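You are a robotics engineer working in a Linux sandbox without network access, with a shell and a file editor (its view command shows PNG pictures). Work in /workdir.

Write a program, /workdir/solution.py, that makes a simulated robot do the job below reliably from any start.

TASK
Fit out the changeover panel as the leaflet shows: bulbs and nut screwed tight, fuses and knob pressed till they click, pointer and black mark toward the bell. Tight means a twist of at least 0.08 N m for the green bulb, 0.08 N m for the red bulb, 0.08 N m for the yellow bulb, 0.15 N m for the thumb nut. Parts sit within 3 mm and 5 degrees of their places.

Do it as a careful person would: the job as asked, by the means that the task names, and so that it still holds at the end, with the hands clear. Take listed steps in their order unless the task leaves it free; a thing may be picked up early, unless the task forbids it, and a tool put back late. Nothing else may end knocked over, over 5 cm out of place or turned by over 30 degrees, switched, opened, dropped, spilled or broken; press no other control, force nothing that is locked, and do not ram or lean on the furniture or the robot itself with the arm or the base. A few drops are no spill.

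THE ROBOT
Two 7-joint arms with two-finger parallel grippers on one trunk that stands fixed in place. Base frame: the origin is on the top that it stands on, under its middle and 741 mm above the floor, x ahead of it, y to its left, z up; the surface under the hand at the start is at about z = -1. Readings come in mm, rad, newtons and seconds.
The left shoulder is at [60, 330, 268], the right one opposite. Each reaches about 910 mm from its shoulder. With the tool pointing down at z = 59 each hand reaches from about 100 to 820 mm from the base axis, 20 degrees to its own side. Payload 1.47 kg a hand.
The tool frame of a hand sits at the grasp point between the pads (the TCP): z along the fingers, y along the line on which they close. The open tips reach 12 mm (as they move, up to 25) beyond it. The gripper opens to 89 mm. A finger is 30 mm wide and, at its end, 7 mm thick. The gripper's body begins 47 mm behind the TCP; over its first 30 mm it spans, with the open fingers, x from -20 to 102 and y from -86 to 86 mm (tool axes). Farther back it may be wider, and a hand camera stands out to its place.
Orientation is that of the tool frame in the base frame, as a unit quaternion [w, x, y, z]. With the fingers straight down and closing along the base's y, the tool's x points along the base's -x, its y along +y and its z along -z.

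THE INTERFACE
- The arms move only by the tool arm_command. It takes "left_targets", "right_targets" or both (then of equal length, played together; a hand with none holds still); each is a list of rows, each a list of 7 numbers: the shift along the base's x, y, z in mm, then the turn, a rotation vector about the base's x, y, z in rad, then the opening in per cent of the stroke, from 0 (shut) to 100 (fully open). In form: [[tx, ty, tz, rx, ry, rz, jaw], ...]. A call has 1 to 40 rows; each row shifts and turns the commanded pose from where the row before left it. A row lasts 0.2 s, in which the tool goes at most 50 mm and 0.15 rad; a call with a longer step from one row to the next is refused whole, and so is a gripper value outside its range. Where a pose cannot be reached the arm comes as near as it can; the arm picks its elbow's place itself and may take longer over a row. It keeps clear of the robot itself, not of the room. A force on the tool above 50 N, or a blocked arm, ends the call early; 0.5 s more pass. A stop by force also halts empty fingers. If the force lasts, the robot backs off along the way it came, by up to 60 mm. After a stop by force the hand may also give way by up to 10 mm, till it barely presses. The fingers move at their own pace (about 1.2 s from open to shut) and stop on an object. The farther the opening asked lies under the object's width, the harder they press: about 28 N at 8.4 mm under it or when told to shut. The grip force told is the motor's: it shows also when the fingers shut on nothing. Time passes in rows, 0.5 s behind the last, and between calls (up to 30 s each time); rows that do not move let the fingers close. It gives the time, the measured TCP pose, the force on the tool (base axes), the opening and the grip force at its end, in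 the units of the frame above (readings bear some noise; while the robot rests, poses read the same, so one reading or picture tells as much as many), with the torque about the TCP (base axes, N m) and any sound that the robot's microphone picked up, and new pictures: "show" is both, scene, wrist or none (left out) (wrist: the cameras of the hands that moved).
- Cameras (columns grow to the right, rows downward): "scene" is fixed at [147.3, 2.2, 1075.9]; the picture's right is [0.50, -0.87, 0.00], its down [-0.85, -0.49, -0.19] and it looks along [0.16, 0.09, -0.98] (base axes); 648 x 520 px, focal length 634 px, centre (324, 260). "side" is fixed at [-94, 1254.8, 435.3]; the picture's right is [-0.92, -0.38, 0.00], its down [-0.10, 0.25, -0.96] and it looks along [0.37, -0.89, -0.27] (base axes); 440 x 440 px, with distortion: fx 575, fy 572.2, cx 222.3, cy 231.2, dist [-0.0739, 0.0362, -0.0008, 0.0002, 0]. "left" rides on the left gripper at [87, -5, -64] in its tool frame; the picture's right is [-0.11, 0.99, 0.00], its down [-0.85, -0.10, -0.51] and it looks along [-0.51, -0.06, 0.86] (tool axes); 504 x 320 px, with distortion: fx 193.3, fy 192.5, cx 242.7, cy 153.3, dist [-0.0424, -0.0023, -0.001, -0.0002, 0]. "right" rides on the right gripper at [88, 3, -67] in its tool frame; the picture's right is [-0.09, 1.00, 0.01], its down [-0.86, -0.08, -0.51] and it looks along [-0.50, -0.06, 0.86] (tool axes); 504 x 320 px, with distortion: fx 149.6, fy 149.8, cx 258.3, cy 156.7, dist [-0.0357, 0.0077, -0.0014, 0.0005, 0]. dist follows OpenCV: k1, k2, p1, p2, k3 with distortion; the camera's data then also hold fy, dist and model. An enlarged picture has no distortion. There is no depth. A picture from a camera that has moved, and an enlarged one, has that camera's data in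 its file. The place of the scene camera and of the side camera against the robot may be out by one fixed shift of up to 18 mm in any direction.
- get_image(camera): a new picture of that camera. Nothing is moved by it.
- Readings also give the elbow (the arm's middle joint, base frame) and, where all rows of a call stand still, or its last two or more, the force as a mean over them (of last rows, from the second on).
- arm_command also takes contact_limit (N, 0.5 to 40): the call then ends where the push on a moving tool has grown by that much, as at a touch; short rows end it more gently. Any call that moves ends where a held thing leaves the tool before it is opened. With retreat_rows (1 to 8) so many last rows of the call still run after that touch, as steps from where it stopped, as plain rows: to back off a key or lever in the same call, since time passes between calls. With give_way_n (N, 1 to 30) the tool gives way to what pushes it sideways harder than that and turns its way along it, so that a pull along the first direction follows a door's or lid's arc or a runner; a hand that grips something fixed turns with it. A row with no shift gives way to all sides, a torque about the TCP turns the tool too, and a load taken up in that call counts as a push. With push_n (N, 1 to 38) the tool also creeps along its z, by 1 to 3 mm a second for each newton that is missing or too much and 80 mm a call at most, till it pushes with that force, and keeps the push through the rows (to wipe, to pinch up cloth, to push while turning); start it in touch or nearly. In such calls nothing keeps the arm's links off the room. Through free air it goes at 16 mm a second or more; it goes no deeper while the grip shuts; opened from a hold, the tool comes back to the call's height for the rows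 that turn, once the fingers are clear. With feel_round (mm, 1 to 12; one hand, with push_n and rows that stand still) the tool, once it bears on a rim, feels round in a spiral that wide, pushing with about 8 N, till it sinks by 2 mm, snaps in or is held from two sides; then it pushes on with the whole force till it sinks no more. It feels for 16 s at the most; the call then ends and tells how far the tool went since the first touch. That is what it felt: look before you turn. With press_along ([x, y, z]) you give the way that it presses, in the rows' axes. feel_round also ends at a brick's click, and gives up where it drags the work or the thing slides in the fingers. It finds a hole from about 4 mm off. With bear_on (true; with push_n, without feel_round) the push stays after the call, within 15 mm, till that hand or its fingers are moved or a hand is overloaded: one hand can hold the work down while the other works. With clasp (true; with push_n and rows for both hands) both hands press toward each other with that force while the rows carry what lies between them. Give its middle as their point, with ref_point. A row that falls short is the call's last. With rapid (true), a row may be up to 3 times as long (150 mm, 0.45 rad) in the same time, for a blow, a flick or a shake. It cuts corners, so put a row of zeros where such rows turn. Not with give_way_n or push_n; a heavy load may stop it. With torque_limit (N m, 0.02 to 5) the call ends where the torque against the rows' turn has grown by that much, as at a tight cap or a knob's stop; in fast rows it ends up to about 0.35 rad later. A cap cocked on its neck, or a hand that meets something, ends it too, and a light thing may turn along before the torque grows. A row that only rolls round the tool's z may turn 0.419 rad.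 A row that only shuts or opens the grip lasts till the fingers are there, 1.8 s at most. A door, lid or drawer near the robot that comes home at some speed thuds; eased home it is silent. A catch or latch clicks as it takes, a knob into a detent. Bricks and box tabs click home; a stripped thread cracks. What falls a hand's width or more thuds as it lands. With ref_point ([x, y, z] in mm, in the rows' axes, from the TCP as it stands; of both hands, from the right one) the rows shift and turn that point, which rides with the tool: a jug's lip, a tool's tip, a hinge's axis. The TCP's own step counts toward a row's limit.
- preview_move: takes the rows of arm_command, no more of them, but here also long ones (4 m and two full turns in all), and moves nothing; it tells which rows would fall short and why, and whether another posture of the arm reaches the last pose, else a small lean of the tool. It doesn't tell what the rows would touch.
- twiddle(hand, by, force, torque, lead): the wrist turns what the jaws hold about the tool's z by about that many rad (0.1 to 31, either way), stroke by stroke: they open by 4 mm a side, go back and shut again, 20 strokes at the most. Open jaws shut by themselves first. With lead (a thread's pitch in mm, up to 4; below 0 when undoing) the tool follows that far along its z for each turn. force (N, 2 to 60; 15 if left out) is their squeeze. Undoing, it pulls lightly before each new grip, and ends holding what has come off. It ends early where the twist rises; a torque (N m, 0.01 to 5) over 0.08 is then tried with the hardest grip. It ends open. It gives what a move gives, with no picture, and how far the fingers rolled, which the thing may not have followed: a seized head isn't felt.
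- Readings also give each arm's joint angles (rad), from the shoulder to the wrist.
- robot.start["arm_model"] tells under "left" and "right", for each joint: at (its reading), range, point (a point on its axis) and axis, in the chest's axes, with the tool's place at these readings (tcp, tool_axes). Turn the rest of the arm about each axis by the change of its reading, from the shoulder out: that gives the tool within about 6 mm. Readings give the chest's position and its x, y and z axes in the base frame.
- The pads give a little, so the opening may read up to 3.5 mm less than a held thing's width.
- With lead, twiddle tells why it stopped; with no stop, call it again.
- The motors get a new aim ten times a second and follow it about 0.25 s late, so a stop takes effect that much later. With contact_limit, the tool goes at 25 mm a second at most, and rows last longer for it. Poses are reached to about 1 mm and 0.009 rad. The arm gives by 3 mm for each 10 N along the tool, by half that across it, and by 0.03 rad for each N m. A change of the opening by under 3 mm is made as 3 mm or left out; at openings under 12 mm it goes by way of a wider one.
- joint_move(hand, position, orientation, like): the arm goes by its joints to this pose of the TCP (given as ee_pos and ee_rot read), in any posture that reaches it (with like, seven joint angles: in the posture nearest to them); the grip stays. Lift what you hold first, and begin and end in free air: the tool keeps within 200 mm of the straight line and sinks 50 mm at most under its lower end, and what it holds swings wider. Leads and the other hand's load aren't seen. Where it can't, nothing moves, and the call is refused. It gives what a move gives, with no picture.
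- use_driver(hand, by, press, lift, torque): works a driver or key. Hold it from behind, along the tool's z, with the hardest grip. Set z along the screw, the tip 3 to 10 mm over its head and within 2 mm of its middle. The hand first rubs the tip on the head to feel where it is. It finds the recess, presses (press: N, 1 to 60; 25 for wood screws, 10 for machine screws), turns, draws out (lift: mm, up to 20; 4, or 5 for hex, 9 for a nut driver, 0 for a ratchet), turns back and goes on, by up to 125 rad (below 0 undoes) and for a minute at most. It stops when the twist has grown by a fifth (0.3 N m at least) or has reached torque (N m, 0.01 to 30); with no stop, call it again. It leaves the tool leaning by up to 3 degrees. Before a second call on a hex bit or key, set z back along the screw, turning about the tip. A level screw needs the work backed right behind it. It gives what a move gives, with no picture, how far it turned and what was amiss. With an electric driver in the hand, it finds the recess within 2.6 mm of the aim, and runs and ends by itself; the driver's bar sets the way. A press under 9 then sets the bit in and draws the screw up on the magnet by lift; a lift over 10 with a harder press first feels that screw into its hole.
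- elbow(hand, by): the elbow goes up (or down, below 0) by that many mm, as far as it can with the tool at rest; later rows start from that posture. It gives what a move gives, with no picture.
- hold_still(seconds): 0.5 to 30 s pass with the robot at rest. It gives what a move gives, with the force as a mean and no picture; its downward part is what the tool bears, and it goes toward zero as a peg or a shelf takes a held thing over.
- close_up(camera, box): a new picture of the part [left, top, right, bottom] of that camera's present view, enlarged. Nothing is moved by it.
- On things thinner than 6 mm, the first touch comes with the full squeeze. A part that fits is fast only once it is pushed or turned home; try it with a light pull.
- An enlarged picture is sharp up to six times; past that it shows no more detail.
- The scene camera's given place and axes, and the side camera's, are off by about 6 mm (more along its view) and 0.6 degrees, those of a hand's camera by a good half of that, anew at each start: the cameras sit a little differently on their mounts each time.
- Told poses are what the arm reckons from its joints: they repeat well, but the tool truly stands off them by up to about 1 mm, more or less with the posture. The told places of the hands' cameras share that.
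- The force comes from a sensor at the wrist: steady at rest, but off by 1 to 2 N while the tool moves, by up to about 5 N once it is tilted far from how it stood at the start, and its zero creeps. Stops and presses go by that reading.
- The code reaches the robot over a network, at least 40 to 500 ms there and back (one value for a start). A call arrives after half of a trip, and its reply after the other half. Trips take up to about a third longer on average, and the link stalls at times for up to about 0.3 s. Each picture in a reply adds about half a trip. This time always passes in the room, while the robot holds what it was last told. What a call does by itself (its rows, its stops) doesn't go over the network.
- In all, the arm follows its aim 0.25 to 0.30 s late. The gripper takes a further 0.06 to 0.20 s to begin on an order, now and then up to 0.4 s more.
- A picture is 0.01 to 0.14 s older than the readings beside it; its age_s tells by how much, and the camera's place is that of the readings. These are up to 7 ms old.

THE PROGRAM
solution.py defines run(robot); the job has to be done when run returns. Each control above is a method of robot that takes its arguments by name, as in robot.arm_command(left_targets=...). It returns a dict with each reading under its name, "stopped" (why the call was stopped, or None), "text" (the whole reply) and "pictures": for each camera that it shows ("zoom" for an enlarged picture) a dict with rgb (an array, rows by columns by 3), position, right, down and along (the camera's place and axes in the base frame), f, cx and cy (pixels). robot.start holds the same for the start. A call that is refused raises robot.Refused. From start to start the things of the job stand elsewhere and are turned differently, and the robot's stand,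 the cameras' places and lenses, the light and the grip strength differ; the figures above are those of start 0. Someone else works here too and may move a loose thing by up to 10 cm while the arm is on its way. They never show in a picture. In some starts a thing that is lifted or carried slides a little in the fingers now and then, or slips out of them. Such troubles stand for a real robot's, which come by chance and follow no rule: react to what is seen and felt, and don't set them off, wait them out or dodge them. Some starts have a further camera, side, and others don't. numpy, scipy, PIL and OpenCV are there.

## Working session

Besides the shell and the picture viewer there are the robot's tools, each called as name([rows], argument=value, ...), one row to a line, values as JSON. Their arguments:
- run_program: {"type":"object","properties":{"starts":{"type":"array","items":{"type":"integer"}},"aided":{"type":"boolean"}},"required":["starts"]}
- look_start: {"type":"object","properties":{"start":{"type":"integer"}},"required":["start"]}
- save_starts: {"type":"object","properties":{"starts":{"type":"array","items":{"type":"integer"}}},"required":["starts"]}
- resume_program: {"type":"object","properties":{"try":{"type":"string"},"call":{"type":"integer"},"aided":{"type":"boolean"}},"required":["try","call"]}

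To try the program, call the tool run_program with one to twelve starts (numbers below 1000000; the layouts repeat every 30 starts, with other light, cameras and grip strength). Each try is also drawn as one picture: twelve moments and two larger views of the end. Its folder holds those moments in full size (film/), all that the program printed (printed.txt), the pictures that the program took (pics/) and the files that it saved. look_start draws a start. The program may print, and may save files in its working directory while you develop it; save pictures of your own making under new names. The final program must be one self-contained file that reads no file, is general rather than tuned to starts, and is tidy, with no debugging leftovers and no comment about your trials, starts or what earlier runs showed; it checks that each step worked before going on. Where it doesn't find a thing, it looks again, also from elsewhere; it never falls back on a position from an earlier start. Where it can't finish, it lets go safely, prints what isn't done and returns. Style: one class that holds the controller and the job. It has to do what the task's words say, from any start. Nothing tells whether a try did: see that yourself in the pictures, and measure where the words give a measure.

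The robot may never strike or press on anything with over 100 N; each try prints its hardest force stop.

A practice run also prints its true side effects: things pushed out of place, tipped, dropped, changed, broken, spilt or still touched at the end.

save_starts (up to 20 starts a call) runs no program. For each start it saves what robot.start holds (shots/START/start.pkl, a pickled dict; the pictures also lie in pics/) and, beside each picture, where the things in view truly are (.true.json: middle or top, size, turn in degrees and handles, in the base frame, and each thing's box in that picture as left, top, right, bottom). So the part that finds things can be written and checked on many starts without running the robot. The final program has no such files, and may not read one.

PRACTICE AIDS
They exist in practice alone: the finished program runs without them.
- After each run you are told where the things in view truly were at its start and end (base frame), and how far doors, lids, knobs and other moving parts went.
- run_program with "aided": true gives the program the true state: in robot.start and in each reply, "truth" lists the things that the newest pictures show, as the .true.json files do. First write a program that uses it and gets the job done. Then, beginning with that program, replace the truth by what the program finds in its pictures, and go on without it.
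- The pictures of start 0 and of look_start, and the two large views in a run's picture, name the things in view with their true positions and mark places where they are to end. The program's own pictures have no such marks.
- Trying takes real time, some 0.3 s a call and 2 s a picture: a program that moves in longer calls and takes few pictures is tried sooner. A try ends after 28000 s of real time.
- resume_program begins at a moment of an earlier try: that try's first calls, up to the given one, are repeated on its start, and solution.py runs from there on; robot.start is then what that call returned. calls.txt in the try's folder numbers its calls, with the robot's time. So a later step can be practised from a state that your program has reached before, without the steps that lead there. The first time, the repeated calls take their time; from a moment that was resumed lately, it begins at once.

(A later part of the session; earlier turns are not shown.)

```bash
cd /workdir && wc -l src/*.py && cat src/a_head.py src/b_kit.py src/c_vision.py
```

```text
  111 src/a_head.py
  165 src/b_kit.py
  325 src/c_vision.py
  208 src/d_arm.py
  250 src/e_motion.py
  155 src/f_look.py
  299 src/g_plan.py
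  321 src/h_work.py
 1834 total
"""Fits out the changeover panel with two arms, in the order of its leaflet.

Lengths are in mm, angles in rad unless a name says degrees, and a pose is a 4 x 4 matrix.
The functions model the kit, the cameras and the arms; the class Fitter does the job.
"""
import contextlib
import copy
import itertools
import re
from types import SimpleNamespace

import cv2
import numpy as np
from scipy import ndimage
from scipy.spatial import ConvexHull
from scipy.spatial.transform import Rotation

# ---------------------------------------------------------------- poses

X, Y, Z = np.eye(3)
DOWN = np.diag([-1.0, 1.0, -1.0, 1.0])


def shift(*offset):
    pose = np.eye(4)
    pose[:3, 3] = offset
    return pose


def spin(vector):
    pose = np.eye(4)
    pose[:3, :3] = cv2.Rodrigues(np.array(vector, float))[0]
    return pose


def turn(axis, degrees):
    return spin(axis * np.radians(degrees))


def inverse(pose):
    back = np.eye(4)
    back[:3, :3] = pose[:3, :3].T
    back[:3, 3] = -pose[:3, :3].T @ pose[:3, 3]
    return back


def apply(pose, points):
    return np.asarray(points, float) @ pose[:3, :3].T + pose[:3, 3]


def nudged(pose, step):
    """The pose shifted by step[:3] and turned about its own origin by step[3:], in outer axes."""
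    moved = spin(step[3:6]) @ pose
    moved[:3, 3] = pose[:3, 3] + step[:3]
    return moved


def step_to(start, goal):
    """The step that nudges start into goal."""
    rotation = Rotation.from_matrix(goal[:3, :3] @ start[:3, :3].T).as_rotvec()
    return np.r_[goal[:3, 3] - start[:3, 3], rotation]


def norm(vectors):
    return np.linalg.norm(vectors, axis=-1)


def heading(vector):
    return np.degrees(np.arctan2(vector[1], vector[0]))


def degrees_between(a, b):
    return np.degrees(np.arccos(np.clip(np.dot(a, b) / norm(a) / norm(b), -1, 1)))


def raised(pose, height):
    return shift(0, 0, height) @ pose


# ---------------------------------------------------------------- shapes

def box(width, length, bottom, top, x=0.0, y=0.0, rounding=0.0):
    """Corner points of a box, or of a flat rectangle where bottom and top agree."""
    half = np.array([width, length, top - bottom]) / 2
    signs = np.array(list(itertools.product((-1, 1), repeat=3)))
    bulges = np.array(list(itertools.product((0, 1), repeat=3))[1:], float)
    bulges *= rounding / norm(bulges)[:, None]
    points = (signs[:, None] * (half - rounding + bulges)).reshape(-1, 3)
    return (points if rounding else points[::len(bulges)]) + [x, y, (top + bottom) / 2]


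def lathe(*profile, x=0.0, y=0.0, sides=32):
    """Points of a round body from its (radius, height) pairs; one pair makes a flat disc."""
    angles = np.arange(sides) * 2 * np.pi / sides
    return np.vstack([np.c_[x + r * np.cos(angles), y + r * np.sin(angles), np.full(sides, z)]
                      for r, z in profile])


def hull_planes(points):
    """Rows [normal, offset] of a convex body's faces; a point inside gives values below zero."""
    return np.unique(ConvexHull(points).equations.round(3), axis=0)


def shape(solids, marks=(), hidden=(), is_black=False):
    """A model made of convex solids, flat marks on them, and solids that only hide things."""
    pieces = [*solids, *marks]
    ends = np.cumsum([len(piece) for piece in pieces])
    return SimpleNamespace(points=np.vstack(pieces), spans=list(zip([0, *ends], ends)),
                           solids=[*solids, *hidden], is_black=is_black,
                           hulls=[hull_planes(solid) for solid in (*solids, *hidden)])


# ---------------------------------------------------------------- the kit

# The panel's frame: origin under its middle, y from the fuses toward the lamps and the bell.
COLUMNS = {"green": -124.8, "red": -57.8, "yellow": 9.2}
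BOARD_TOP, BASE_TOP, SOCKET_TOP, COVER_TOP, SHOULDER_TOP, STUD_TOP = 22, 42, 49, 52, 52, 65
BASE_Y, SOCKET_Y = -50, 70
SWITCH, POST = {"x": 108, "y": -50}, {"x": 108, "y": 64}


def panel_shape():
    solids = [box(330, 220, 0, BOARD_TOP, rounding=2),
              box(46.4, 58.4, BOARD_TOP - 2, 48, rounding=1.5, **SWITCH),
              lathe((3, 48), (3, 63.6), (1.9, STUD_TOP), sides=16, **SWITCH),
              lathe((17, BOARD_TOP), (17, 40), **POST),
              lathe((7, 40), (7, SHOULDER_TOP), **POST),
              lathe((2.9, SHOULDER_TOP), (2.9, 63.6), (1.9, STUD_TOP), sides=16, **POST)]
    marks = [lathe((17, 40), **POST), lathe((7, SHOULDER_TOP), **POST)]
    marks += [lathe((3, 48.2), x=SWITCH["x"] + dx, y=SWITCH["y"] + dy, sides=16)
              for dx in (-14, 0, 14) for dy in (-20, 20)]
    for x in COLUMNS.values():
        socket = {"x": x, "y": SOCKET_Y}
        solids += [lathe((22, BOARD_TOP), (22, 26), (14.5, 31), **socket),
                   lathe((14, 31), (14, SOCKET_TOP), **socket),
                   box(32, 72, BOARD_TOP, BASE_TOP - 0.2, x, BASE_Y)]
        marks += [lathe((22, 26), **socket), lathe((14, SOCKET_TOP), **socket),
                  lathe((8, SOCKET_TOP), **socket),
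                  box(32, 72, BASE_TOP - 0.2, BASE_TOP - 0.2, x, BASE_Y),
                  box(10.6, 44.4, BASE_TOP - 0.2, BASE_TOP - 0.2, x, BASE_Y)]
        marks += [lathe((2.5, BASE_TOP + 0.2), x=x, y=BASE_Y + dy, sides=16) for dy in (-31, 31)]
    return shape(solids, marks)


LEAFLET_LEAN = shift(0, -76, 0) @ turn(X, 60)
# Each part's frame: origin under its middle and z up, as it sits on the panel.
SHAPES = {
    "panel": panel_shape(),
    "leaflet": shape([apply(LEAFLET_LEAN, box(420, 304, -2, 0, 0, 152))]),
    "tea glass": shape([lathe((30, 0), (52, 19))], [lathe((52, 19))], [lathe((25, 0), (25, 90))]),
    "tin": shape([lathe((37, 0), (37, 108))], [lathe((37, 108))]),
    "bulb block": shape([box(45, 200, 0, 24)],
                        [box(45, 200, 24, 24), *(lathe((7.4, 24), y=y) for y in (-68, 0, 68))]),
    "grooved block": shape([box(44, 210, 0, 19)], [box(16.5, 210, 19, 19, x) for x in (-13.75, 13.75)]),
    "fuse": shape([box(10, 44, 0, 12, rounding=1), box(22, 52, 12, 20, rounding=1.8),
                   box(16.2, 40, 20, 36, rounding=2.8)], [box(4, 26, 36.2, 36.2)]),
    "cover": shape([box(54, 66, 0, 30)],
                   [box(54, 66, 0, 0), box(54, 66, 30, 30), lathe((4.4, 30)), box(7, 12, 30.2, 30.2, 0, 25.6),
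                    *(box(7, 7, 30.2, 30.2, x, y) for x, y in ((22, 0), (-22, 0), (0, -25)))]),
    "knob": shape([lathe((15, 0), (15, 5)), box(11.9, 32, 4, 21, 0, 1, rounding=1.1)],
                  [box(4.2, 14.2, 21.2, 21.2, 0, 9)], is_black=True),
    "gong": shape([lathe((28.1, 0), (28, 10), (25.8, 14), (18, 17.3), (10, 19.2), (3.2, 20), sides=48)],
                  [lathe((28.1, 0), sides=48), *[lathe((3.2, 20))] * 6]),  # its hole shows far better than its rim
    "nut": shape([lathe((11.5, 0), (11.5, 14))], [lathe((11.5, 14)), lathe((3.2, 14)), lathe((3.2, 0))]),
    "bulb": shape([lathe((5.9, 0), (6.9, 1), (6.9, 15.2)), lathe((11, 15.2), (14.1, 23.4)),
                   lathe((14.1, 23.4), (14.1, 53), (13.6, 56), (10.8, 59.5), (5.6, 60.7))]),
}

# Points of each part and the colour that shows there; a bulb's glass has the bulb's own colour.
TINTS = {
    "fuse": {"yellow": [(0, -12, 4), (0, 12, 4)], "pale": [(0, -10, 30), (0, 10, 30), (0, 23, 16), (0, -23, 16)]},
    "cover": {"red": [(0, -25, 30)], "green": [(-22, 0, 30)], "yellow": [(22, 0, 30)]},
    "knob": {"pale": [(0, 6, 21.2), (0, 12, 21.2)], "dark": [(0, -5, 21), (0, -10, 21)]},
    "gong": {},
    "nut": {"yellow": [(7, 0, 13), (-7, 0, 13), (0, 7, 13), (0, -7, 13)]},
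    "bulb": {None: [(0, 0, 36), (0, 0, 44), (0, 0, 52)]},
}
ON_SIDE = turn(Y, -90)
ROUND = ("gong", "nut", "bulb")
MARKED = ("cover", "knob")
BLOCKS = ("bulb block", "grooved block")
CLUTTER = ("tea glass", "tin")


def lying(kind, attitude, yaws):
    """Poses of a thing that rests on the origin in an attitude, turned by each of yaws degrees."""
    points = apply(attitude, SHAPES[kind].points)
    low, high = points.min(0), points.max(0)
    return [turn(Z, yaw) @ shift(*-(low + high)[:2] / 2, -low[2]) @ attitude for yaw in yaws]


def stances(kind):
    """The poses in which a thing may lie on the table."""
    yaws = {"leaflet": range(-130, -49, 3), "panel": range(0, 360, 3),
            **dict.fromkeys(BLOCKS, range(0, 180, 3)), **dict.fromkeys(("gong", "nut", *CLUTTER), [0])}
    return lying(kind, ON_SIDE if kind in ("fuse", "bulb") else np.eye(4), yaws.get(kind, range(0, 360, 10)))


def any_stances(kind):
    """Poses, some 15 degrees apart, for every way in which a part may have come to rest."""
    poses = []
    for tilt in range(0, 91 if kind == "nut" else 181, 15):
        count = 1 if kind in ROUND else max(1, 2 * round(5 * np.sin(np.radians(tilt)) + 0.3))
        for roll in np.arange(count) * 180 / count:
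            poses += lying(kind, turn(Y, -tilt) @ turn(Z, roll), range(0, 360, 10))
    return np.array(poses)


def middle_of(kind, pose):
    points = SHAPES[kind].points
    return apply(pose, (points.min(0) + points.max(0)) / 2)


def tilt_of(pose):
    return degrees_between(pose[:3, 2], Z)


def skew(kind, a, b):
    """By how many degrees two poses of a part differ; a round part's turn about its axis does not count."""
    return degrees_between(a[:3, 2], b[:3, 2]) if kind in ROUND else np.degrees(norm(step_to(a, b)[3:]))


def plainest(kind, pose):
    """Of the poses in which a symmetrical part looks the same, the one whose x and z point up the most."""
    yaws = range(360) if kind in ROUND else (0, 180) if kind == "fuse" else (0,)
    if kind == "nut" and pose[2, 2] < 0:
        pose = pose @ shift(*2 * middle_of(kind, np.eye(4))) @ turn(X, 180)
    return max((pose @ turn(Z, yaw) for yaw in yaws), key=lambda twin: twin[2, 0])


def seat(kind, x, y, z, yaws, rim, rest=0.0, push=5, colour=None, clicks=0, lead=None, torque=None):
    """A part's place on the panel, with each pose in which it fits there.

    Off its hole the part stops rim mm too high; in its hole it rests that high till it is fastened.
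    """
    return SimpleNamespace(kind=kind, colour=colour, name=" ".join(filter(None, (colour, kind))),
                           poses=np.array([shift(x, y, z) @ turn(Z, yaw) for yaw in yaws]),
                           rim=rim, rest=rest, push=push, clicks=clicks, lead=lead, torque=torque)


ANY_WAY = range(0, 360, 15)
SEATS = [*(seat("fuse", x, BASE_Y, 30, (0, 180), rim=12, rest=6, push=12, clicks=24) for x in COLUMNS.values()),
         seat("cover", **SWITCH, z=BOARD_TOP, yaws=[0], rim=26),
         seat("knob", **SWITCH, z=52.8, yaws=[0], rim=12, rest=1.5, push=9, clicks=34),
         seat("gong", **POST, z=35, yaws=ANY_WAY, rim=13),
         seat("nut", **POST, z=55, yaws=ANY_WAY, rim=10, rest=5.3, lead=1.0, torque=0.22),
         *(seat("bulb", x, SOCKET_Y, 33.5, ANY_WAY, rim=15.5, rest=7, colour=colour, lead=2.8, torque=0.12)
           for colour, x in COLUMNS.items())]


def grip(frames, width, face, avoid=None, cost=0.0):
    """A way to pinch a part along the y of each frame: pads on the face and off what is wider.

    Both are given as (half width, bottom, top) in the frame's x and z.
    """
    def spread(half, bottom, top):
        return np.array([(x, 0, z) for x in np.linspace(-half, half, 7) for z in np.linspace(bottom, top, 7)])

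    return SimpleNamespace(frames=frames, width=width, face=spread(*face), avoid=avoid and spread(*avoid),
                           cost=cost)


def endwise(length):
    return [shift(0, 0, length / 2) @ turn(X, way) for way in (90, -90)]


ALONG, ACROSS, AROUND = ([turn(Z, yaw) for yaw in yaws] for yaws in ((0, 180), (90, 270), ANY_WAY))
GRIPS = {
    "fuse": [grip(ALONG, 40, (7, 25, 35), (11, 0, 20)), grip(ALONG, 52, (10, 13, 19)),
             grip(ACROSS, 16, (10, 23, 35), (26, 0, 20)), grip(endwise(36), 36, (4, -10, 10), cost=0.5)],
    "cover": [grip(ALONG, 66, (10, 13, 29)), grip(ACROSS, 54, (10, 13, 29))],
    "knob": [grip(ACROSS, 12, (10, 9, 20), (15, 0, 5)), grip(shift(*Y) @ ALONG, 32, (5, 6, 20), cost=2)],
    "gong": [grip(AROUND, 56, (0, 4, 10))],
    "nut": [grip(AROUND, 22.5, (0, 4, 14))],
    "bulb": [grip(AROUND, 28, (0, 28, 50)), grip(endwise(61), 61, (3, -3, 3), cost=1)],
}

# ---------------------------------------------------------------- fitting shapes to pictures

def camera_pose(picture):
    pose = shift(*picture["position"])
    u, _, vt = np.linalg.svd(np.array([picture["right"], picture["down"], picture["along"]]).T)
    pose[:3, :3] = u @ vt
    return pose


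def make_view(picture, pose, screens=()):
    """An enlarged picture with its camera's pose and the convex solids (camera frame) in its way."""
    rgb = np.asarray(picture["rgb"], np.float32)
    light = cv2.GaussianBlur(rgb + 30, (0, 0), 0.8)
    return SimpleNamespace(rgb=rgb, light=light, tone=np.log(light), pose=pose, f=picture["f"],
                           centre=np.array([picture["cx"], picture["cy"]]) - 0.5,
                           size=np.array(rgb.shape[1::-1]),
                           screens=[hull_planes(screen) for screen in screens], own_screens=len(screens))


def project(view, points):
    """Pixels of points that are given in the camera's frame."""
    return view.centre + view.f * points[..., :2] / np.maximum(points[..., 2:], 5.0)


def pixels_of(view, points):
    return project(view, apply(inverse(view.pose), points))


def in_picture(view, pixels, margin=3):
    return ((pixels > margin) & (pixels < view.size - 1 - margin)).all(-1)


def sample(image, pixels):
    grid = np.asarray(pixels, np.float32).reshape(len(pixels), -1, 2)
    values = cv2.remap(image, grid, None, cv2.INTER_LINEAR, borderMode=cv2.BORDER_REPLICATE)
    return values.reshape(pixels.shape[:-1] + image.shape[2:])


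def behind(hulls, eye, points, skin):
    """Which points a convex solid, shrunk by skin, hides from the eye."""
    hidden = np.zeros(len(points), bool)
    for planes in hulls:
        near = planes[:, :3] @ eye + planes[:, 3] + skin
        far = points @ planes[:, :3].T + planes[:, 3] + skin
        open_to_doubt = np.flatnonzero(~((near > 0) & (far > 0)).any(1))
        far = far[open_to_doubt]
        crossing = near / (near - far + 1e-12)
        enter = np.where(near > 0, crossing, 0).max(1)
        leave = np.where(far > 0, crossing, 1).min(1)
        hidden[open_to_doubt[enter < leave]] = True
    return hidden


def outline(model, placed, view, spacing=4.0):
    """Samples along the visible edges of a model that is placed in the camera's frame."""
    seen = apply(placed, model.points)
    pixels = project(view, seen)
    firsts, seconds, shares, pieces = [], [], [], []
    for piece, (low, high) in enumerate(model.spans):
        ring = low + cv2.convexHull(pixels[low:high].astype(np.float32), returnPoints=False)[:, 0]
        after = np.roll(ring, -1)
        lengths = np.minimum(norm(pixels[after] - pixels[ring]), 1500.0) + 1e-9
        run = np.cumsum(lengths)
        count = max(8, int(run[-1] / spacing))
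        stations = (np.arange(count) + 0.5) * run[-1] / count
        side = np.searchsorted(run, stations)
        firsts.append(ring[side])
        seconds.append(after[side])
        shares.append(1 - (run[side] - stations) / lengths[side])
        pieces.append(np.full(count, piece))
    first, second, share, piece = map(np.concatenate, (firsts, seconds, shares, pieces))
    points = seen[first] + share[:, None] * (seen[second] - seen[first])
    keep = in_picture(view, project(view, points)) & (np.minimum(seen[first, 2], seen[second, 2]) > 5)
    back = inverse(placed)
    keep[keep] = ~behind(model.hulls, back[:3, 3], apply(back, points[keep]), 0.15)
    keep[keep] = ~behind(view.screens, np.zeros(3), points[keep], 0.0)
    if model.is_black:
        dark = keep & (piece < len(model.solids))
        keep[dark] = ~(behind(model.hulls, back[:3, 3], apply(back, 1.5 * points[dark]), 0.3)
                       | behind(view.screens[:view.own_screens], np.zeros(3), 1.5 * points[dark], 0.0))
    along = (pixels[second] - pixels[first])[keep]
    normals = np.c_[along[:, 1], -along[:, 0]] / (norm(along)[:, None] + 1e-9)
    return SimpleNamespace(first=first[keep], second=second[keep], share=share[keep, None],
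                           piece=piece[keep], normals=normals, pixels=project(view, points[keep]),
                           scale=view.f / points[keep, 2])


def nearest_edges(view, edges, reach):
    """For each sample, the offset (pixels) and strength (0 to 1) of the best edge across it.

    An edge lies where the brightness changes fastest, and is as strong as the ratio of that change.
    """
    reach = np.maximum(reach * edges.scale, 1.5)[:, None]
    half = int(min(reach.max(), 40)) + 2
    offsets = np.arange(-half, half + 0.1, 0.5)
    tangents = edges.normals[:, ::-1] * [1, -1]
    line = edges.pixels[:, None] + offsets[:, None] * edges.normals[:, None]
    light = sum(sample(view.light, line + k * tangents[:, None]) for k in (-1.5, 0, 1.5)) / 3
    slope = norm(light[:, 2:] - light[:, :-2])
    before, here, after = slope[:, :-2], slope[:, 1:-1], slope[:, 2:]
    ratio = norm(np.log(light[:, 3:-1] / light[:, 1:-3]))
    offsets = offsets[2:-2]
    strength = np.clip(ratio - 0.015, 0, None) / (ratio + 0.08) * ((here >= before) & (here > after))
    merit = strength * np.exp(-0.5 * (offsets / reach) ** 2) * (np.abs(offsets) <= reach + 0.5)
    best = np.arange(len(merit)), merit.argmax(1)
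    bend = np.minimum(before[best] - 2 * here[best] + after[best], -1e-9)
    fine = np.clip(0.25 * (before[best] - after[best]) / bend, -0.25, 0.25)
    return offsets[best[1]] + fine, strength[best] * (merit[best] > 0)


def adjust(sightings, spread, reaches, spacing=4.0):
    """Finds the unknowns that lay model edges on picture edges.

    sightings(unknowns) lists (model, its pose in the camera's frame, view); the unknowns start
    at zero and are believed within spread. Edges are sought as far (mm) as each of reaches in
    turn. Gives the unknowns and, for each sighting, how well it matches, from 0 to 1.
    """
    spread = np.asarray(spread, float)
    free = np.flatnonzero(spread)
    unknowns = np.zeros(len(spread))

    def misses(values, targets):
        found = []
        for (model, placed, view), (edges, goal, _) in zip(sightings(values), targets):
            points = model.points[edges.first] * (1 - edges.share) + model.points[edges.second] * edges.share
            found.append((project(view, apply(placed, points)) * edges.normals).sum(1) - goal)
        return found

    for reach in reaches:
        targets = []
        for model, placed, view in sightings(unknowns):
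            edges = outline(model, placed, view, spacing)
            offset, strength = nearest_edges(view, edges, reach) if len(edges.pixels) else np.zeros((2, 0))
            targets.append((edges, (edges.pixels * edges.normals).sum(1) + offset, strength))
        miss = np.concatenate(misses(unknowns, targets))
        strength = np.concatenate([target[2] for target in targets])
        width = np.maximum(0.3 * reach * np.concatenate([target[0].scale for target in targets]), 0.5)
        slopes = np.array([np.concatenate(misses(unknowns + 1e-3 * spread * (np.arange(len(spread)) == k),
                                                 targets)) - miss for k in free]).T / 1e-3
        step = np.zeros(len(free))
        for _ in range(5):
            weight = 0.2 * strength / width ** 2 / (1 + ((miss + slopes @ step) / width / 2) ** 2) ** 2
            step = -np.linalg.solve(slopes.T * weight @ slopes + np.eye(len(free)),
                                    slopes.T @ (weight * miss) + unknowns[free] / spread[free])
        unknowns[free] += step * spread[free]
    matches = [np.sum(np.minimum(2 * strength, 1) * np.exp(-0.5 * (miss / np.maximum(0.3 * edges.scale, 1.2)) ** 2))
               / max(len(miss), 25) for miss, (edges, _, strength) in zip(misses(unknowns, targets), targets)]
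    return unknowns, matches


def fit_pose(model, pose, views, spread, reaches, axes=np.eye(4)):
    """Refines a pose, free by spread along and about the given axes. Also gives the mean match."""
    middle = shift(*(model.points.min(0) + model.points.max(0)) / 2)
    start, back = inverse(axes) @ pose @ middle, inverse(middle)

    def posed(step):
        return axes @ nudged(start, step) @ back

    step, matches = adjust(lambda step: [(model, inverse(view.pose) @ posed(step), view) for view in views],
                           spread, reaches, spacing=3.0)
    return posed(step), float(np.mean(matches))


def plan_view(view, spot, extent, grain):
    """The view turned straight down and cut to a square around spot, grain mm to the pixel.

    Its field holds the edges' doubled directions, each of a length up to 1.
    """
    pose = shift(*view.pose[:3, 3]) @ DOWN
    local = apply(inverse(pose), spot)
    half = int(extent / grain)
    plan = SimpleNamespace(pose=pose, f=local[2] / grain, centre=half - local[:2] / grain,
                           size=np.array([2 * half + 1] * 2), screens=[], own_screens=0)
    steps = (np.arange(4 * half + 2) - 0.5) * grain / 2 - half * grain
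    pixels = pixels_of(view, spot + np.stack(np.broadcast_arrays(-steps, steps[:, None], 0), -1))
    coarseness = view.f / norm(local) * grain / 4
    tone = sample(cv2.GaussianBlur(view.tone, (0, 0), coarseness) if coarseness > 0.8 else view.tone, pixels)
    dx, dy = (cv2.Sobel(tone, -1, *order) / 4 for order in ((1, 0), (0, 1)))
    power = (dx * dx + dy * dy).sum(2)
    field = np.dstack([(dx * dx - dy * dy).sum(2), 2 * (dx * dy).sum(2)])
    field *= (in_picture(view, pixels) / (power + 0.015))[..., None]
    plan.field = cv2.resize(cv2.GaussianBlur(field, (0, 0), 1.0), tuple(plan.size),
                            interpolation=cv2.INTER_AREA)
    return plan


def score_maps(model, stances, view, spot, radius, grain):
    """How well a model matches in each stance, at each point of a grid within radius of spot."""
    points = carried(np.array(stances), model.points)
    height = points[..., 2].max(1).mean() / 2
    middle = np.array(spot, float) + height * Z
    lean = norm((middle - view.pose[:3, 3])[:2]) / max(view.pose[2, 3] - middle[2], 1)
    size = 1.15 * norm(points[..., :2]).max() + min(lean, 3) * height + 5 * grain
    plan = plan_view(view, middle, radius + size, grain)
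    room = int(radius / grain)
    scores = []
    for stance in stances:
        edges = outline(model, inverse(plan.pose) @ shift(*spot) @ stance, plan, spacing=1.0)
        doubled = (edges.normals[:, 0] + 1j * edges.normals[:, 1]) ** 2 / max(len(edges.pixels), 1)
        stencil = np.zeros((*(plan.size - 2 * room), 2), np.float32)
        column, row = np.clip(np.rint(edges.pixels).astype(int) - room, 0, len(stencil) - 1).T
        np.add.at(stencil, (row, column), np.c_[doubled.real, doubled.imag])
        scores.append(cv2.matchTemplate(plan.field, stencil, cv2.TM_CCORR))
    return np.array(scores)


def peaks_of(scores, stances, spot, grain, count):
    """The best (score, pose) in score maps, each at a place of its own."""
    best = scores.max(0)
    room = len(best) // 2
    peaks = np.argwhere(best == ndimage.maximum_filter(best, 15))
    peaks = peaks[np.argsort(-best[tuple(peaks.T)])[:count]]
    return [(best[row, column], shift(*(spot + grain * np.array([room - column, row - room, 0])))
             @ stances[scores[:, row, column].argmax()]) for row, column in peaks]


def search(model, stances, view, spot, radius, grain, count=1):
    """The likeliest (score, pose) of a model within radius of spot, lying in one of the stances."""
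    return peaks_of(score_maps(model, stances, view, spot, radius, grain), stances, spot, grain, count)


def tint_of(rgb):
    """The name of a colour that is given as a multiple of the table's."""
    red, green, blue = rgb
    if red > 1.7 * green and red > 1.5 * blue:
        return "red"
    if green > 1.3 * red and green > 1.1 * blue:
        return "green"
    if min(red, green) > 1.3 * blue:
        return "yellow"
    return "pale" if rgb.mean() > 1.1 else "dark"


def tint_match(kind, colour, pose, view, grey):
    """The share of a part's visible colour points that have their colour in the view."""
    placed = inverse(view.pose) @ pose
    eye, agreed = inverse(placed)[:3, 3], []
    for tint, points in TINTS.get(kind, {}).items():
        for point in np.array(points, float):
            others = [planes for planes in SHAPES[kind].hulls if (planes @ [*point, 1]).max() > 0]
            seen = apply(placed, point[None])
            pixel = project(view, seen)
            if in_picture(view, pixel) & ~behind(others, eye, point[None], 0) & ~behind(view.screens, 0 * X, seen, 0):
                agreed.append(tint_of((sample(view.rgb, pixel)[0] + 4) / (grey + 4)) == (tint or colour))
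    return np.mean(agreed) if agreed else 1.0


def table_grey(view, spot):
    """The table's colour around a spot on it: the median of the duller pixels there."""
    ring = np.vstack([lathe((radius, 0)) for radius in (35, 45, 60, 80)]) + spot
    pixels = np.clip(pixels_of(view, ring), 0, view.size - 1)
    colours = sample(view.rgb, pixels)
    dull = (np.ptp(colours, axis=1) < 0.3 * colours.max(1)) & (colours.mean(1) > 45) & (colours.mean(1) < 165)
    return np.median(colours[dull], axis=0) if dull.sum() > 10 else np.full(3, 85.0)


def new_part(kind, colour, pose, worth):
    return SimpleNamespace(kind=kind, colour=colour, pose=pose, worth=worth, seat=None, sounds=[],
                           is_examined=False, is_fast=False)


def either_way(kind, pose):
    """The pose, and the half turn from it where only the part's marks tell the two apart."""
    return [pose, pose @ turn(Z, 180)] if kind in MARKED else [pose]


def colours_of(kind):
    return list(COLUMNS) if kind == "bulb" else [None]


def is_mistaken(part, pose, view):
    """Whether the colours in a view suit another bulb, or the part turned end for end, clearly better."""
    grey = table_grey(view, pose[:3, 3])
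    best = max(tint_match(part.kind, colour, twin, view, grey)
               for twin in either_way(part.kind, pose) for colour in colours_of(part.kind))
    return best > tint_match(part.kind, part.colour, pose, view, grey) + 0.55


def detect(kind, view, spot, radius, count, obstacles=()):
    """What looks like the thing, lying flat within radius of spot and outside the obstacles."""
    found = []
    for score, guess in search(SHAPES[kind], stances(kind), view, spot, radius, 2.5 if kind in BLOCKS else 1.5, count):
        middle = middle_of(kind, guess)
        if score < 0.22 or gaps(obstacles, middle) < 2:
            continue
        grey = table_grey(view, np.r_[middle[:2], spot[2]])
        for start in either_way(kind, guess):
            pose, match = fit_pose(SHAPES[kind], start, [view], [3, 3, 0.5, 0.01, 0.01, 0.15], (3, 2, 1.5, 1, 1))
            found += [new_part(kind, colour, pose, match + score + tint_match(kind, colour, pose, view, grey) - 1)
                      for colour in colours_of(kind)]
    return found


def locate(kind, colour, views, spots, obstacles):
    """The likeliest pose of a part that rests anyhow on one of the spots, from views taken all round."""
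    model, guesses = SHAPES[kind], []
    for spot in spots:
        poses = any_stances(kind)
        scores = score_maps(model, poses, views[0], spot, 36, 2.0)
        kept = np.argsort(-scores.max((1, 2)))[:500]
        scores = scores[kept] + sum(score_maps(model, poses[kept], view, spot, 36, 2.0) for view in views[1:])
        guesses += [peak for one, pose in zip(scores, poses[kept]) for peak in peaks_of(one[None], [pose], spot, 2.0, 2)]
    tried, found = [], []
    for _, guess in sorted(guesses, key=lambda peak: -peak[0])[:600]:
        points = apply(guess, model.points)
        if (len(tried) == 16 or any(norm(points[:, None] - other).min(1).mean() < 4 for other in tried)
                or gaps(obstacles, points.mean(0)) < 0):
            continue
        tried.append(points)
        rough, _ = fit_pose(model, guess, views, [8, 8, 8, 0.2, 0.2, 0.2], (6, 5, 4, 3, 2))
        for start in either_way(kind, rough):
            pose, match = fit_pose(model, start, views, [3, 3, 3, 0.1, 0.1, 0.1], (2, 1.5, 1, 0.7))
            tint = np.mean([tint_match(kind, colour, pose, view, table_grey(view, spots[0])) for view in views])
            points = apply(pose, model.points)
            afloat = min(gaps(obstacles, points).min(), *(abs(points[:, 2].min() - spot[2]) for spot in spots))
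            worth = match + 0.4 * (tint - 1) - 0.02 * max(0, abs(afloat) - 2)
            found.append(new_part(kind, colour, plainest(kind, pose), worth))
    LOG("located", [(round(p.worth, 2), round(tilt_of(p.pose))) for p in sorted(found, key=lambda p: -p.worth)[:8]])
    return max(found, key=worth_of, default=None)


def worth_of(part):
    return part.worth
```

```bash
cd /workdir && cat src/d_arm.py src/e_motion.py
```

```text
# ---------------------------------------------------------------- arms and hands

STROKE = 88.8
# Balls that fill the right arm's links, which the left arm mirrors:
# (joints before the link, x, y, z from the shoulder at zero angles, radius).
LINK_BALLS = np.array([
    (0, 0, 0, -230, 50), (0, 0, 0, -175, 48), (0, 0, 0, -120, 48), (1, 0, 0, -60, 50),
    (1, 0, 0, 0, 52), (1, 0, 40, 0, 50),
    (2, 0, 80, 0, 50), (2, 0, 80, 55, 45), (2, 0, 50, 110, 48), (2, 0, 0, 135, 48), (2, 0, 0, 185, 46),
    (3, 15, 0, 240, 48), (3, 52, 0, 293, 50), (3, 52, -35, 293, 46),
    (4, 52, -75, 293, 44), (4, 20, -80, 330, 40), (4, -20, -65, 370, 46), (4, -25, 0, 385, 48),
    (4, -25, 0, 435, 44),
    (5, -25, -5, 485, 46), (5, -25, -50, 530, 38), (5, -25, -68, 585, 36), (5, -25, -62, 635, 42),
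    (6, -25, -15, 635, 44), (6, -25, 30, 635, 44), (6, -63, 0, 635, 44), (6, -101, 0, 625, 46),
    (6, -101, 0, 665, 44), (6, -101, 0, 710, 44)], float)


def tip_reach(opening):
    """How far the fingertips stand beyond the TCP; their links swing them forward as they shut."""
    return np.sqrt(55.0 ** 2 - (35.5 - (STROKE - opening) / 2) ** 2) - 30.0


def make_arm(model, chest):
    """An arm's joint axes and tool pose at zero angles, in the base frame."""
    tool = shift(*model["tcp"])
    tool[:3, :3] = Rotation.from_matrix(np.transpose(model["tool_axes"])).as_matrix()
    axes = np.array(model["axis"]) @ chest[:3, :3].T
    arm = SimpleNamespace(axes=axes / norm(axes)[:, None], points=apply(chest, model["point"]),
                          tool=chest @ tool, limits=np.array(model["range"]).T)
    links = link_poses(arm, -np.array([model["at"]]))[0]
    arm.axes = np.einsum("kij,kj->ki", links[:7, :3, :3], arm.axes)
    arm.points = np.array([apply(link, point) for link, point in zip(links, arm.points)])
    arm.tool = links[7] @ arm.tool
    arm.shoulder = arm.points[1]
    arm.side = np.sign(arm.shoulder[1])
    arm.balls = arm.shoulder + LINK_BALLS[:, 1:4] * [1, -arm.side, 1]
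    return arm


def link_poses(arm, angles):
    """For each row of joint angles, how each of the eight links has moved from zero angles."""
    poses = np.tile(np.eye(4), (len(angles), 8, 1, 1))
    for joint, (axis, point) in enumerate(zip(arm.axes, arm.points)):
        cross = np.cross(np.eye(3), axis)
        angle = angles[:, joint, None, None]
        move = poses[:, 0].copy()
        move[:, :3, :3] += np.sin(angle) * cross + (1 - np.cos(angle)) * (cross @ cross)
        move[:, :3, 3] = point - move[:, :3, :3] @ point
        poses[:, joint + 1] = poses[:, joint] @ move
    return poses


def tool_poses(arm, angles):
    return link_poses(arm, np.atleast_2d(angles))[:, 7] @ arm.tool


def link_centres(arm, angles):
    links = link_poses(arm, np.atleast_2d(angles))[:, LINK_BALLS[:, 0].astype(int)]
    return np.einsum("nbij,bj->nbi", links[..., :3, :3], arm.balls) + links[..., :3, 3]


def solve_joints(arm, goals, seeds, rounds=30):
    """Joint angles near the seeds that put the tool at the goal poses, and which of them do."""
    angles = np.array(seeds, float)
    ease = np.array([1, 1, 0.3, 1, 1, 1, 1])
    for _ in range(rounds):
        links = link_poses(arm, angles)
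        tool = links[:, 7] @ arm.tool
        twist = Rotation.from_matrix(goals[:, :3, :3] @ tool[:, :3, :3].transpose(0, 2, 1)).as_rotvec()
        error = np.c_[(goals[:, :3, 3] - tool[:, :3, 3]) / 300, twist]
        axes = np.einsum("nkij,kj->nki", links[:, :7, :3, :3], arm.axes)
        pivots = np.einsum("nkij,kj->nki", links[:, :7, :3, :3], arm.points) + links[:, :7, :3, 3]
        rates = np.concatenate([np.cross(axes, tool[:, None, :3, 3] - pivots) / 300, axes], 2)
        eased = rates * ease[:, None]
        step = (eased @ np.linalg.solve(rates.transpose(0, 2, 1) @ eased + 0.002 * np.eye(6),
                                        error[..., None]))[..., 0]
        angles += step * np.minimum(1, 0.4 / (np.abs(step).max(1, keepdims=True) + 1e-9))
        angles[:, :6] = np.clip(angles[:, :6], arm.limits[0, :6] + 0.08, arm.limits[1, :6] - 0.08)
    angles[:, 6] = (angles[:, 6] + np.pi) % (2 * np.pi) - np.pi
    return angles, (norm(error) < 0.002) & (np.abs(angles[:, 6]) < arm.limits[1, 6] - 0.15)


def seed_joints(arm, goals, swing):
    """Postures to start solving from: toward the wrist's goal, the elbow swung outward."""
    wrist = goals[:, :3, 3] - 247 * goals[:, :3, 2] - arm.shoulder
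    seeds = np.tile([0, 0, -swing, 2.3, 0, 1.0, 0], (len(goals), 1))
    seeds[:, 0] = -arm.side * np.arctan2(wrist[:, 1], wrist[:, 0]) + swing
    seeds[:, 1] = (norm(wrist[:, :2]) - 480) / 280
    return seeds


def straight_legs(arm, start, goal):
    """Postures up to the goal, so close together that the tool swings and sinks little between them."""
    track = tool_poses(arm, np.linspace(start, goal, 21))[:, :3, 3]
    swing = norm(track - np.linspace(track[0], track[-1], 21)).max()
    if swing < 120 and track[:, 2].min() > min(track[0, 2], track[-1, 2]) - 25:
        return [goal]
    return straight_legs(arm, start, (start + goal) / 2) + straight_legs(arm, (start + goal) / 2, goal)


def hand_balls(opening):
    """Balls (x, y, z, radius in the tool frame) that fill a hand; all but the fingers' are generous."""
    tip, gap = tip_reach(opening), opening / 2
    finger = [(x, gap + y, tip, 0) for x in (-15, 15) for y in (0, 6)]
    finger += [(x, gap + 3.5, tip - z, 3.5) for x in (-11.5, -4, 4, 11.5) for z in (3.5, 10)]
    finger += [(x, gap + 5.5, tip - z, 6) for x in (-9, 0, 9) for z in (18, 28)]
    finger += [(x, gap + 10, tip - 43, 11) for x in (-6, 6)]
    finger += [(0, gap + 22, tip - 57, 17), (0, gap + 28, tip - 74, 19)]
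    side = np.array(finger + [(0, 30, -66, 25), (0, 22, -95, 34), (0, 14, -130, 43), (-52, 12, -110, 28)])
    middle = [(0, 0, -66, 24), (0, 0, -170, 50), (96, 0, -74, 25), (70, 0, -97, 15), (50, 0, -115, 15)]
    return np.vstack([side, side * [1, -1, 1, 1], middle])


def hand_screens(opening):
    """Convex solids (tool frame) of a hand that its own camera cannot see through."""
    tip, gap = tip_reach(opening), opening / 2
    pad = box(32, 8, tip - 40, tip + 1, 0, gap + 4.6)
    link = np.vstack([box(20, 12, tip - 10, tip - 10, 0, gap + 7), box(34, 24, tip - 40, tip - 40, 0, gap + 13),
                      box(36, gap + 32, tip - 80, tip - 62, 0, gap / 2 + 28)])
    return [pad, pad * [1, -1, 1], link, link * [1, -1, 1], box(50, 108, -150, -44)]


def pinches(way, attitude):
    """Tool poses of one attitude that pinch a grip's face, in the grip's frame, and the cost of each."""
    face = way.face @ attitude[:3, :3]
    aside, deep = (grid.reshape(-1, 1) for grid in np.mgrid[-12:12.1:1.5, 4:34:1.0])
    across, tip = face[:, 0].mean() + aside, face[:, 2].min() + deep

    def inside(points):
        return np.minimum(15 - np.abs(points[:, 0] - across), tip - points[:, 2])

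    firmness = np.clip(inside(face) / 4, 0, 1).mean(1)
    usable = (firmness > 0.05) & (tip[:, 0] < face[:, 2].max() + 8)
    if way.avoid is not None:
        usable &= inside(way.avoid @ attitude[:3, :3]).max(1) < -1.2
    poses = np.tile(attitude, (len(tip), 1, 1))
    poses[:, :3, 3] = apply(attitude, np.c_[across, 0 * tip, tip - tip_reach(way.width)])
    return poses[usable], way.cost + 0.01 * np.abs(aside[usable, 0]) - 0.6 * np.log(firmness[usable])


# ---------------------------------------------------------------- obstacles

def obstacle(pose, points):
    """The upright box around points, or the cylinder where they are a round body."""
    low, high = points.min(0), points.max(0)
    half = (high - low) / 2
    is_round = norm((points - low - half)[:, :2]).max() < 1.01 * half[:2].min()
    return inverse(pose @ shift(*(low + half))), half, is_round


def gaps(obstacles, points, far=150):
    """Distance from each point to the nearest obstacle, up to far; below zero inside one."""
    nearest = np.full(points.shape[:-1], float(far))
    flat = points.reshape(-1, 3)
    middle = flat.mean(0)
    extent = norm(flat - middle).max()
    for into, half, is_round in obstacles:
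        if norm(np.maximum(np.abs(apply(into, middle)) - half, 0)) > extent + far:
            continue
        local = apply(into, points)
        over = np.abs(local) - half
        if is_round:
            over[..., 0], over[..., 1] = norm(local[..., :2]) - half[0], -1e3
        nearest = np.minimum(nearest, norm(np.maximum(over, 0)) + np.minimum(over.max(-1), 0))
    return nearest


def carried(poses, points):
    """The points (rows) as each of the poses places them."""
    return np.einsum("nij,bj->nbi", poses[:, :3, :3], points[:, :3]) + poses[:, None, :3, 3]


FEET = np.array([(60, 330, 0), (60, -330, 0)])
TRUNK = [obstacle(np.eye(4), lathe((53, 0), (53, 80))),
         obstacle(np.eye(4), box(194, 60, 75, 110, -12)),
         obstacle(shift(0, 0, 100) @ turn(Y, -14), box(60, 50, 0, 660)),
         obstacle(np.eye(4), box(170, 200, 700, 870, -120)),
         *(obstacle(shift(*foot), lathe((65, -15), (65, 22))) for foot in FEET)]


def guard_room(poses, opening):
    """How much nearer to an arm's foot the robot would let the hand come, at each pose."""
    tip, gap = tip_reach(opening), opening / 2
    side = np.array([(7, gap + 2, tip - 11, 23), (-9, gap + 2, tip - 9, 20), (0, gap + 27, tip - 69, 23),
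                     (0, 49, -48, 25), (-42, 11, -89, 24), (101, 8, -77, 16), (0, 14, -130, 40), (0, 0, -175, 45)])
    hand = np.vstack([side, side * [1, -1, 1, 1]])
    foot = np.array([(17, 0, 63, 60), (-28, 0, 65, 61), (15, 0, 135, 50), (-9, 0, 142, 57), (7, 0, 189, 54)])
    spans = norm(carried(poses, hand)[:, :, None, None] - FEET[:, None] - foot[:, :3])
    return ((spans - foot[:, 3]).min((2, 3)) - hand[:, 3]).min(1)


def beside_foot(poses):
    return norm(poses[..., None, :2, 3] - FEET[:, :2]).min(-1) < 150


def above(poses, height):
    """Tool poses lifted by height; beside an arm's foot they also draw back the way that the hand leans."""
    lifted = raised(poses, height)
    lifted[..., :2, 3] -= height * beside_foot(poses)[..., None] * poses[..., :2, 2]
    return lifted


def guard_cost(poses, opening):
    """Grows steeply as the way down to each pose nears what the robot allows beside an arm's foot."""
    room = np.min([guard_room(above(poses, height), opening) for height in (0, 20, 50)], 0)
    return 4 * np.exp(-room / 3)


# ---------------------------------------------------------------- the controller and the job

HANDS = ("left", "right")
PARKED = np.array([-2.85, 0.15, 1.75, 2.13, -0.15, 1.08, -1.8])  # hand, elbow and shoulder all turned outward
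HOVER = 70.0
TRIES = 8
GIVE = 0.3  # mm by which the arm yields sideways to each newton
FINE = (4, 3, 2, 1.5, 1, 0.7)


def cost_of(choice):
    return choice.cost


def has_clicked(part):
    """Whether the last sound since a part came into its place was that of its catch taking."""
    return part.sounds[-1:] in (["snap"], ["click"])


class Fitter:
    """Drives both arms, keeps track of where things lie, and fits the parts one after another."""

    def __init__(self, robot):
        self.robot = robot
        self.state = robot.start
        self.table = 0.0
        self.fixtures = {}
        self.parts = []
        self.held = dict.fromkeys(HANDS)
        self.last_seen = self.backdrop = self.unsearched = self.in_shadow = None
        self.leads, self.doubtful, self.bound_for, self.failed_at = [], [], [], []
        self.jaws = {hand: self.width(hand) for hand in HANDS}
        self.aims = {hand: self.tool(hand) for hand in HANDS}
        self.sounds = []
        self.setbacks = 0
        self.chance = np.random.default_rng(0)
        chest = shift(*self.state["chest position"])
        self.arms = {hand: make_arm(self.state["arm_model"][hand], chest) for hand in HANDS}
        self.lenses = {name: self.state["pictures"].get(name) or robot.get_image(camera=name)["pictures"][name]
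                       for name in (*HANDS, "scene")}
        self.mounts = {name: inverse(self.carrier(name)) @ camera_pose(lens)
                       for name, lens in self.lenses.items()}

    # ------------------------------------------------------------ readings

    def tool(self, hand):
        pose = shift(*self.state[hand + "_ee_pos"])
        pose[:3, :3] = Rotation.from_quat(np.roll(self.state[hand + "_ee_rot"], -1)).as_matrix()
        return pose

    def carrier(self, camera):
        return self.tool(camera) if camera in HANDS else np.eye(4)

    def joints(self, hand):
        return np.array(self.state[hand + "_joint angles"])

    def width(self, hand):
        return self.state[hand + "_grip_width"]

    def force(self, hand):
        return np.array(self.state[hand + "_force"])

    def record(self, hand, reply, aim):
        """Keeps a move's readings, the sounds heard in it and the pose that the hand is now told to hold."""
        self.state = dict(reply, stopped=reply["stopped"] or " ".join(re.findall("out of reach", reply["text"])))
        self.sounds += re.findall("snap|click|pop", " ".join(re.findall("heard:.*", reply["text"])))
        is_off = aim is None or norm(step_to(aim, self.tool(hand)) * [1, 1, 1, 100, 100, 100]) > 2
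        self.aims[hand] = self.tool(hand) if is_off and (aim is None or self.state["stopped"]) else aim

    # ------------------------------------------------------------ clearances and postures

    def obstacles(self, ignore=()):
        """All that stands on the table, but for the parts in the hands and those to ignore."""
        ignore = [id(part) for part in (*ignore, *self.held.values())]
        things = [(part.kind, part.pose) for part in self.parts if id(part) not in ignore]
        things += [(kind, pose) for kind, pose in self.fixtures.items() if kind != "leaflet"]
        return [obstacle(pose, solid) for kind, pose in things for solid in SHAPES[kind].solids] + self.tall()

    def tall(self):
        """The trunk, the leaflet and the wall behind it."""
        leaflet = self.fixtures.get("leaflet")
        if leaflet is None:
            return [*TRUNK, obstacle(np.eye(4), box(400, 1000, 0, 270, 790))]
        return [*TRUNK, obstacle(leaflet @ LEAFLET_LEAN, box(432, 316, -80, 4, 0, 152)),
                obstacle(leaflet, box(3000, 400, 0, 2000, 0, 320))]

    def hand_room(self, poses, opening, obstacles, load=None):
        """How far the hand, with the load's balls, stays from table and obstacles at each pose."""
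        balls = hand_balls(opening) if load is None else np.vstack([hand_balls(opening), load])
        centres = carried(poses, balls)
        return (np.minimum(gaps(obstacles, centres), centres[..., 2] - self.table) - balls[:, 3]).min(1)

    def arm_balls(self, hand, angles, opening):
        """Centres, radii and link numbers of the larger balls of an arm and its hand."""
        balls = hand_balls(opening)
        balls = balls[balls[:, 3] > 5]
        centres = np.concatenate([link_centres(self.arms[hand], angles),
                                  carried(tool_poses(self.arms[hand], angles), balls)], 1)
        return centres, np.r_[LINK_BALLS[:, 4], balls[:, 3]], np.r_[LINK_BALLS[:, 0], [7] * len(balls)]

    def arm_room(self, hand, angles, opening, other_angles=PARKED):
        """How far the arm stays from the room, from itself and from the other arm in each posture."""
        centres, radii, links = self.arm_balls(hand, angles, opening)
        other = self.arm_balls(HANDS[hand == "left"], other_angles, STROKE)[0]

        def apart(mine, theirs, their_centres):
            spans = norm(centres[:, mine, None] - their_centres[:, None, theirs])
            return (spans - radii[mine, None] - radii[theirs]).min((1, 2))

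        swung = (links > 1) & (links < 7)
        free = np.minimum(gaps(self.tall(), centres[:, swung]), centres[:, swung, 2] - self.table - 65)
        return np.min([(free - radii[swung]).min(1) - 5,
                       apart((links > 4) & (links < 7), links < 3, centres) - 26,
                       apart(links == 7, links < 3, centres) - 22,
                       apart(links == 7, (links > 2) & (links < 6), centres) + 10,
                       apart(links > 2, radii > 20, other) - 20], 0)

    def postures(self, hand, poses, opening, lift=0.0, leeway=0.0):
        """For each pose, the best posture lift above it from which it is reached, and its cost."""
        arm, swings = self.arms[hand], (0.0, 0.8, -0.8)
        goals = np.concatenate([poses] * len(swings))
        low, fits = solve_joints(arm, goals, np.vstack([seed_joints(arm, poses, swing) for swing in swings]))
        high, also = solve_joints(arm, above(goals, lift), low, rounds=8)
        fits &= also & (np.abs(high - low).max(1) < 0.8)
        guard = guard_cost(goals, opening)
        fits &= guard < 8 + 4 * leeway
        cost = np.full(len(goals), np.inf)
        if fits.any():
            room = np.minimum(self.arm_room(hand, low[fits], opening), self.arm_room(hand, high[fits], opening))
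            slack = np.minimum(low[fits] - arm.limits[0], arm.limits[1] - low[fits])
            cost[fits] = (np.where(room > -leeway, np.exp(-room / 20), np.inf) + guard[fits]
                          + np.exp(-slack / 0.2).sum(1) + 0.1 * (low[fits][:, [2, 4]] ** 2).sum(1)
                          + 0.5 * np.exp(-(low[fits, 5] / 0.3) ** 2))
        for pose in self.failed_at:
            cost += 1.5 * np.exp(-np.square((goals - pose)[:, :3] / [0.4, 0.4, 0.4, 20]).sum((1, 2)))
        best = cost.reshape(len(swings), -1).argmin(0) * len(poses) + np.arange(len(poses))
        return high[best], cost[best]

    def load_balls(self, hand):
        part = self.held[hand]
        if part is None:
            return None
        points = SHAPES[part.kind].points
        points = apply(part.in_hand, points[::max(1, len(points) // 40) | 1])
        return np.c_[points, np.full(len(points), 2.0)]

    def route(self, hand, goal):
        """Postures to pass through, the goal last, so that the arm touches nothing on its way."""
        arm, start, opening = self.arms[hand], self.joints(hand), self.width(hand)
        obstacles = [*self.obstacles(), obstacle(shift(0, 0, self.table), box(3000, 3000, -50, 30))]
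        load, other = self.load_balls(hand), self.joints(HANDS[hand == "left"])

        def rooms(angles):
            poses = tool_poses(arm, angles)
            return np.c_[self.hand_room(poses, opening, obstacles, load), guard_room(poses, opening),
                         self.arm_room(hand, angles, opening, other)]

        ends = np.array([start, goal])
        needed = np.minimum(rooms(ends).min(0) - 3, [22, 10, 10])

        def is_free(a, b):
            return (rooms(np.linspace(a, b, 3 + int(np.abs(b - a).max() / 0.04))) > needed).all()

        def lifted(angles, height):
            return list(solve_joints(arm, raised(tool_poses(arm, angles), height), angles, rounds=8)[0])

        middles = np.array([start + share * (goal - start) for share in (0.5, 0.25, 0.75)])
        ways = [[], *([via] for height in (50, 110, 180) for via in lifted(middles, height)),
                *(lifted(ends, height) for height in (80, 160, 240))]
        scatter = self.chance.normal(size=(300, 7)) * np.linspace(0.15, 0.9, 300)[:, None]
        detours = np.clip(middles[0] + scatter, arm.limits[0] + 0.1, arm.limits[1] - 0.1)
        ways += [[via] for via in detours[(rooms(detours) > needed + 10).all(1)]]
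        for way in ways:
            legs = list(zip([start, *way], [*way, goal]))
            if all(is_free(a, b) for a, b in legs):
                return [posture for a, b in legs for posture in straight_legs(arm, a, b)]
        raise RuntimeError("no free way for the " + hand + " arm")

    # ------------------------------------------------------------ moving

    def rows(self, hand, steps, **options):
        """Moves the tool by steps. With options it goes straight down, and the readings tell how far."""
        jaw = min(100.0, 100 * self.jaws[hand] / STROKE)
        targets = [[*map(float, step), jaw] for step in steps]
        reply = self.robot.arm_command(**{hand + "_targets": targets}, **options)
        aim = nudged(self.aims[hand], np.sum(steps, 0))
        if options:
            aim[2, 3] = reply[hand + "_ee_pos"][2]
        self.record(hand, reply, None if "feel_round" in options else aim)

    def set_jaws(self, hand, opening):
        self.jaws[hand] = max(0.0, float(opening))
        self.rows(hand, np.zeros((2, 6)))

    def glide(self, hand, goal, pace=25.0, **options):
        """Moves the tool straight to a pose at up to pace mm a row; says whether nothing stopped it."""
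        step = step_to(self.aims[hand], goal)
        count = int(min(39, max(norm(step[:3]) / pace, norm(step[3:]) / 0.1) + 1))
        self.rows(hand, [step / count] * count + [0 * step], **options)
        return not self.state["stopped"]

    def lift(self, hand, height, pace=25.0):
        self.glide(hand, above(self.aims[hand], height), pace)

    def push(self, hand, force, unloaded, count=6, **options):
        """Bears straight down with a force, giving way to what the force has gained sideways over unloaded."""
        steps = np.zeros((count, 6))
        aside = (self.force(hand) - unloaded)[:2]
        if norm(aside) > 1 and not options:
            steps[0, :2] = GIVE * aside
        self.rows(hand, steps, push_n=force, press_along=[0, 0, -1], **options)

    def park(self):
        for hand in HANDS:
            self.travel(hand, PARKED)

    def hover(self, hand, pose):
        """Brings the tool over a pose, in a posture from which it can go straight down to it."""
        self.bound_for = [pose]
        postures, costs = self.postures(hand, pose[None], self.width(hand), HOVER, leeway=4)
        if costs[0] == np.inf:
            raise RuntimeError("the " + hand + " arm does not reach there")
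        self.travel(hand, postures[0])

    def swing(self, hand, start, goal, splits=3):
        """Makes one move by the joints; where the robot refuses it whole, in halves."""
        pose = tool_poses(self.arms[hand], goal)[0]
        quaternion = np.roll(Rotation.from_matrix(pose[:3, :3]).as_quat(), 1)
        try:
            self.record(hand, self.robot.joint_move(hand=hand, position=pose[:3, 3].tolist(),
                                                    orientation=quaternion.tolist(), like=goal.tolist()), pose)
        except self.robot.Refused:
            if not splits:
                raise
            self.swing(hand, start, (start + goal) / 2, splits - 1)
            self.swing(hand, (start + goal) / 2, goal, splits - 1)
        if self.state["stopped"]:
            raise RuntimeError(self.state["stopped"])

    def travel(self, hand, goal):
        """Goes by the joints to a posture, after the other arm has made way, and comes to rest there."""
        if goal is not PARKED:
            self.travel(HANDS[hand == "left"], PARKED)
        if np.abs(self.joints(hand) - goal).max() < (0.2 if goal is PARKED else 0.002):
            return
        for posture in self.route(hand, goal):
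            self.swing(hand, self.joints(hand), posture)
        self.rows(hand, np.zeros((1, 6)))
```

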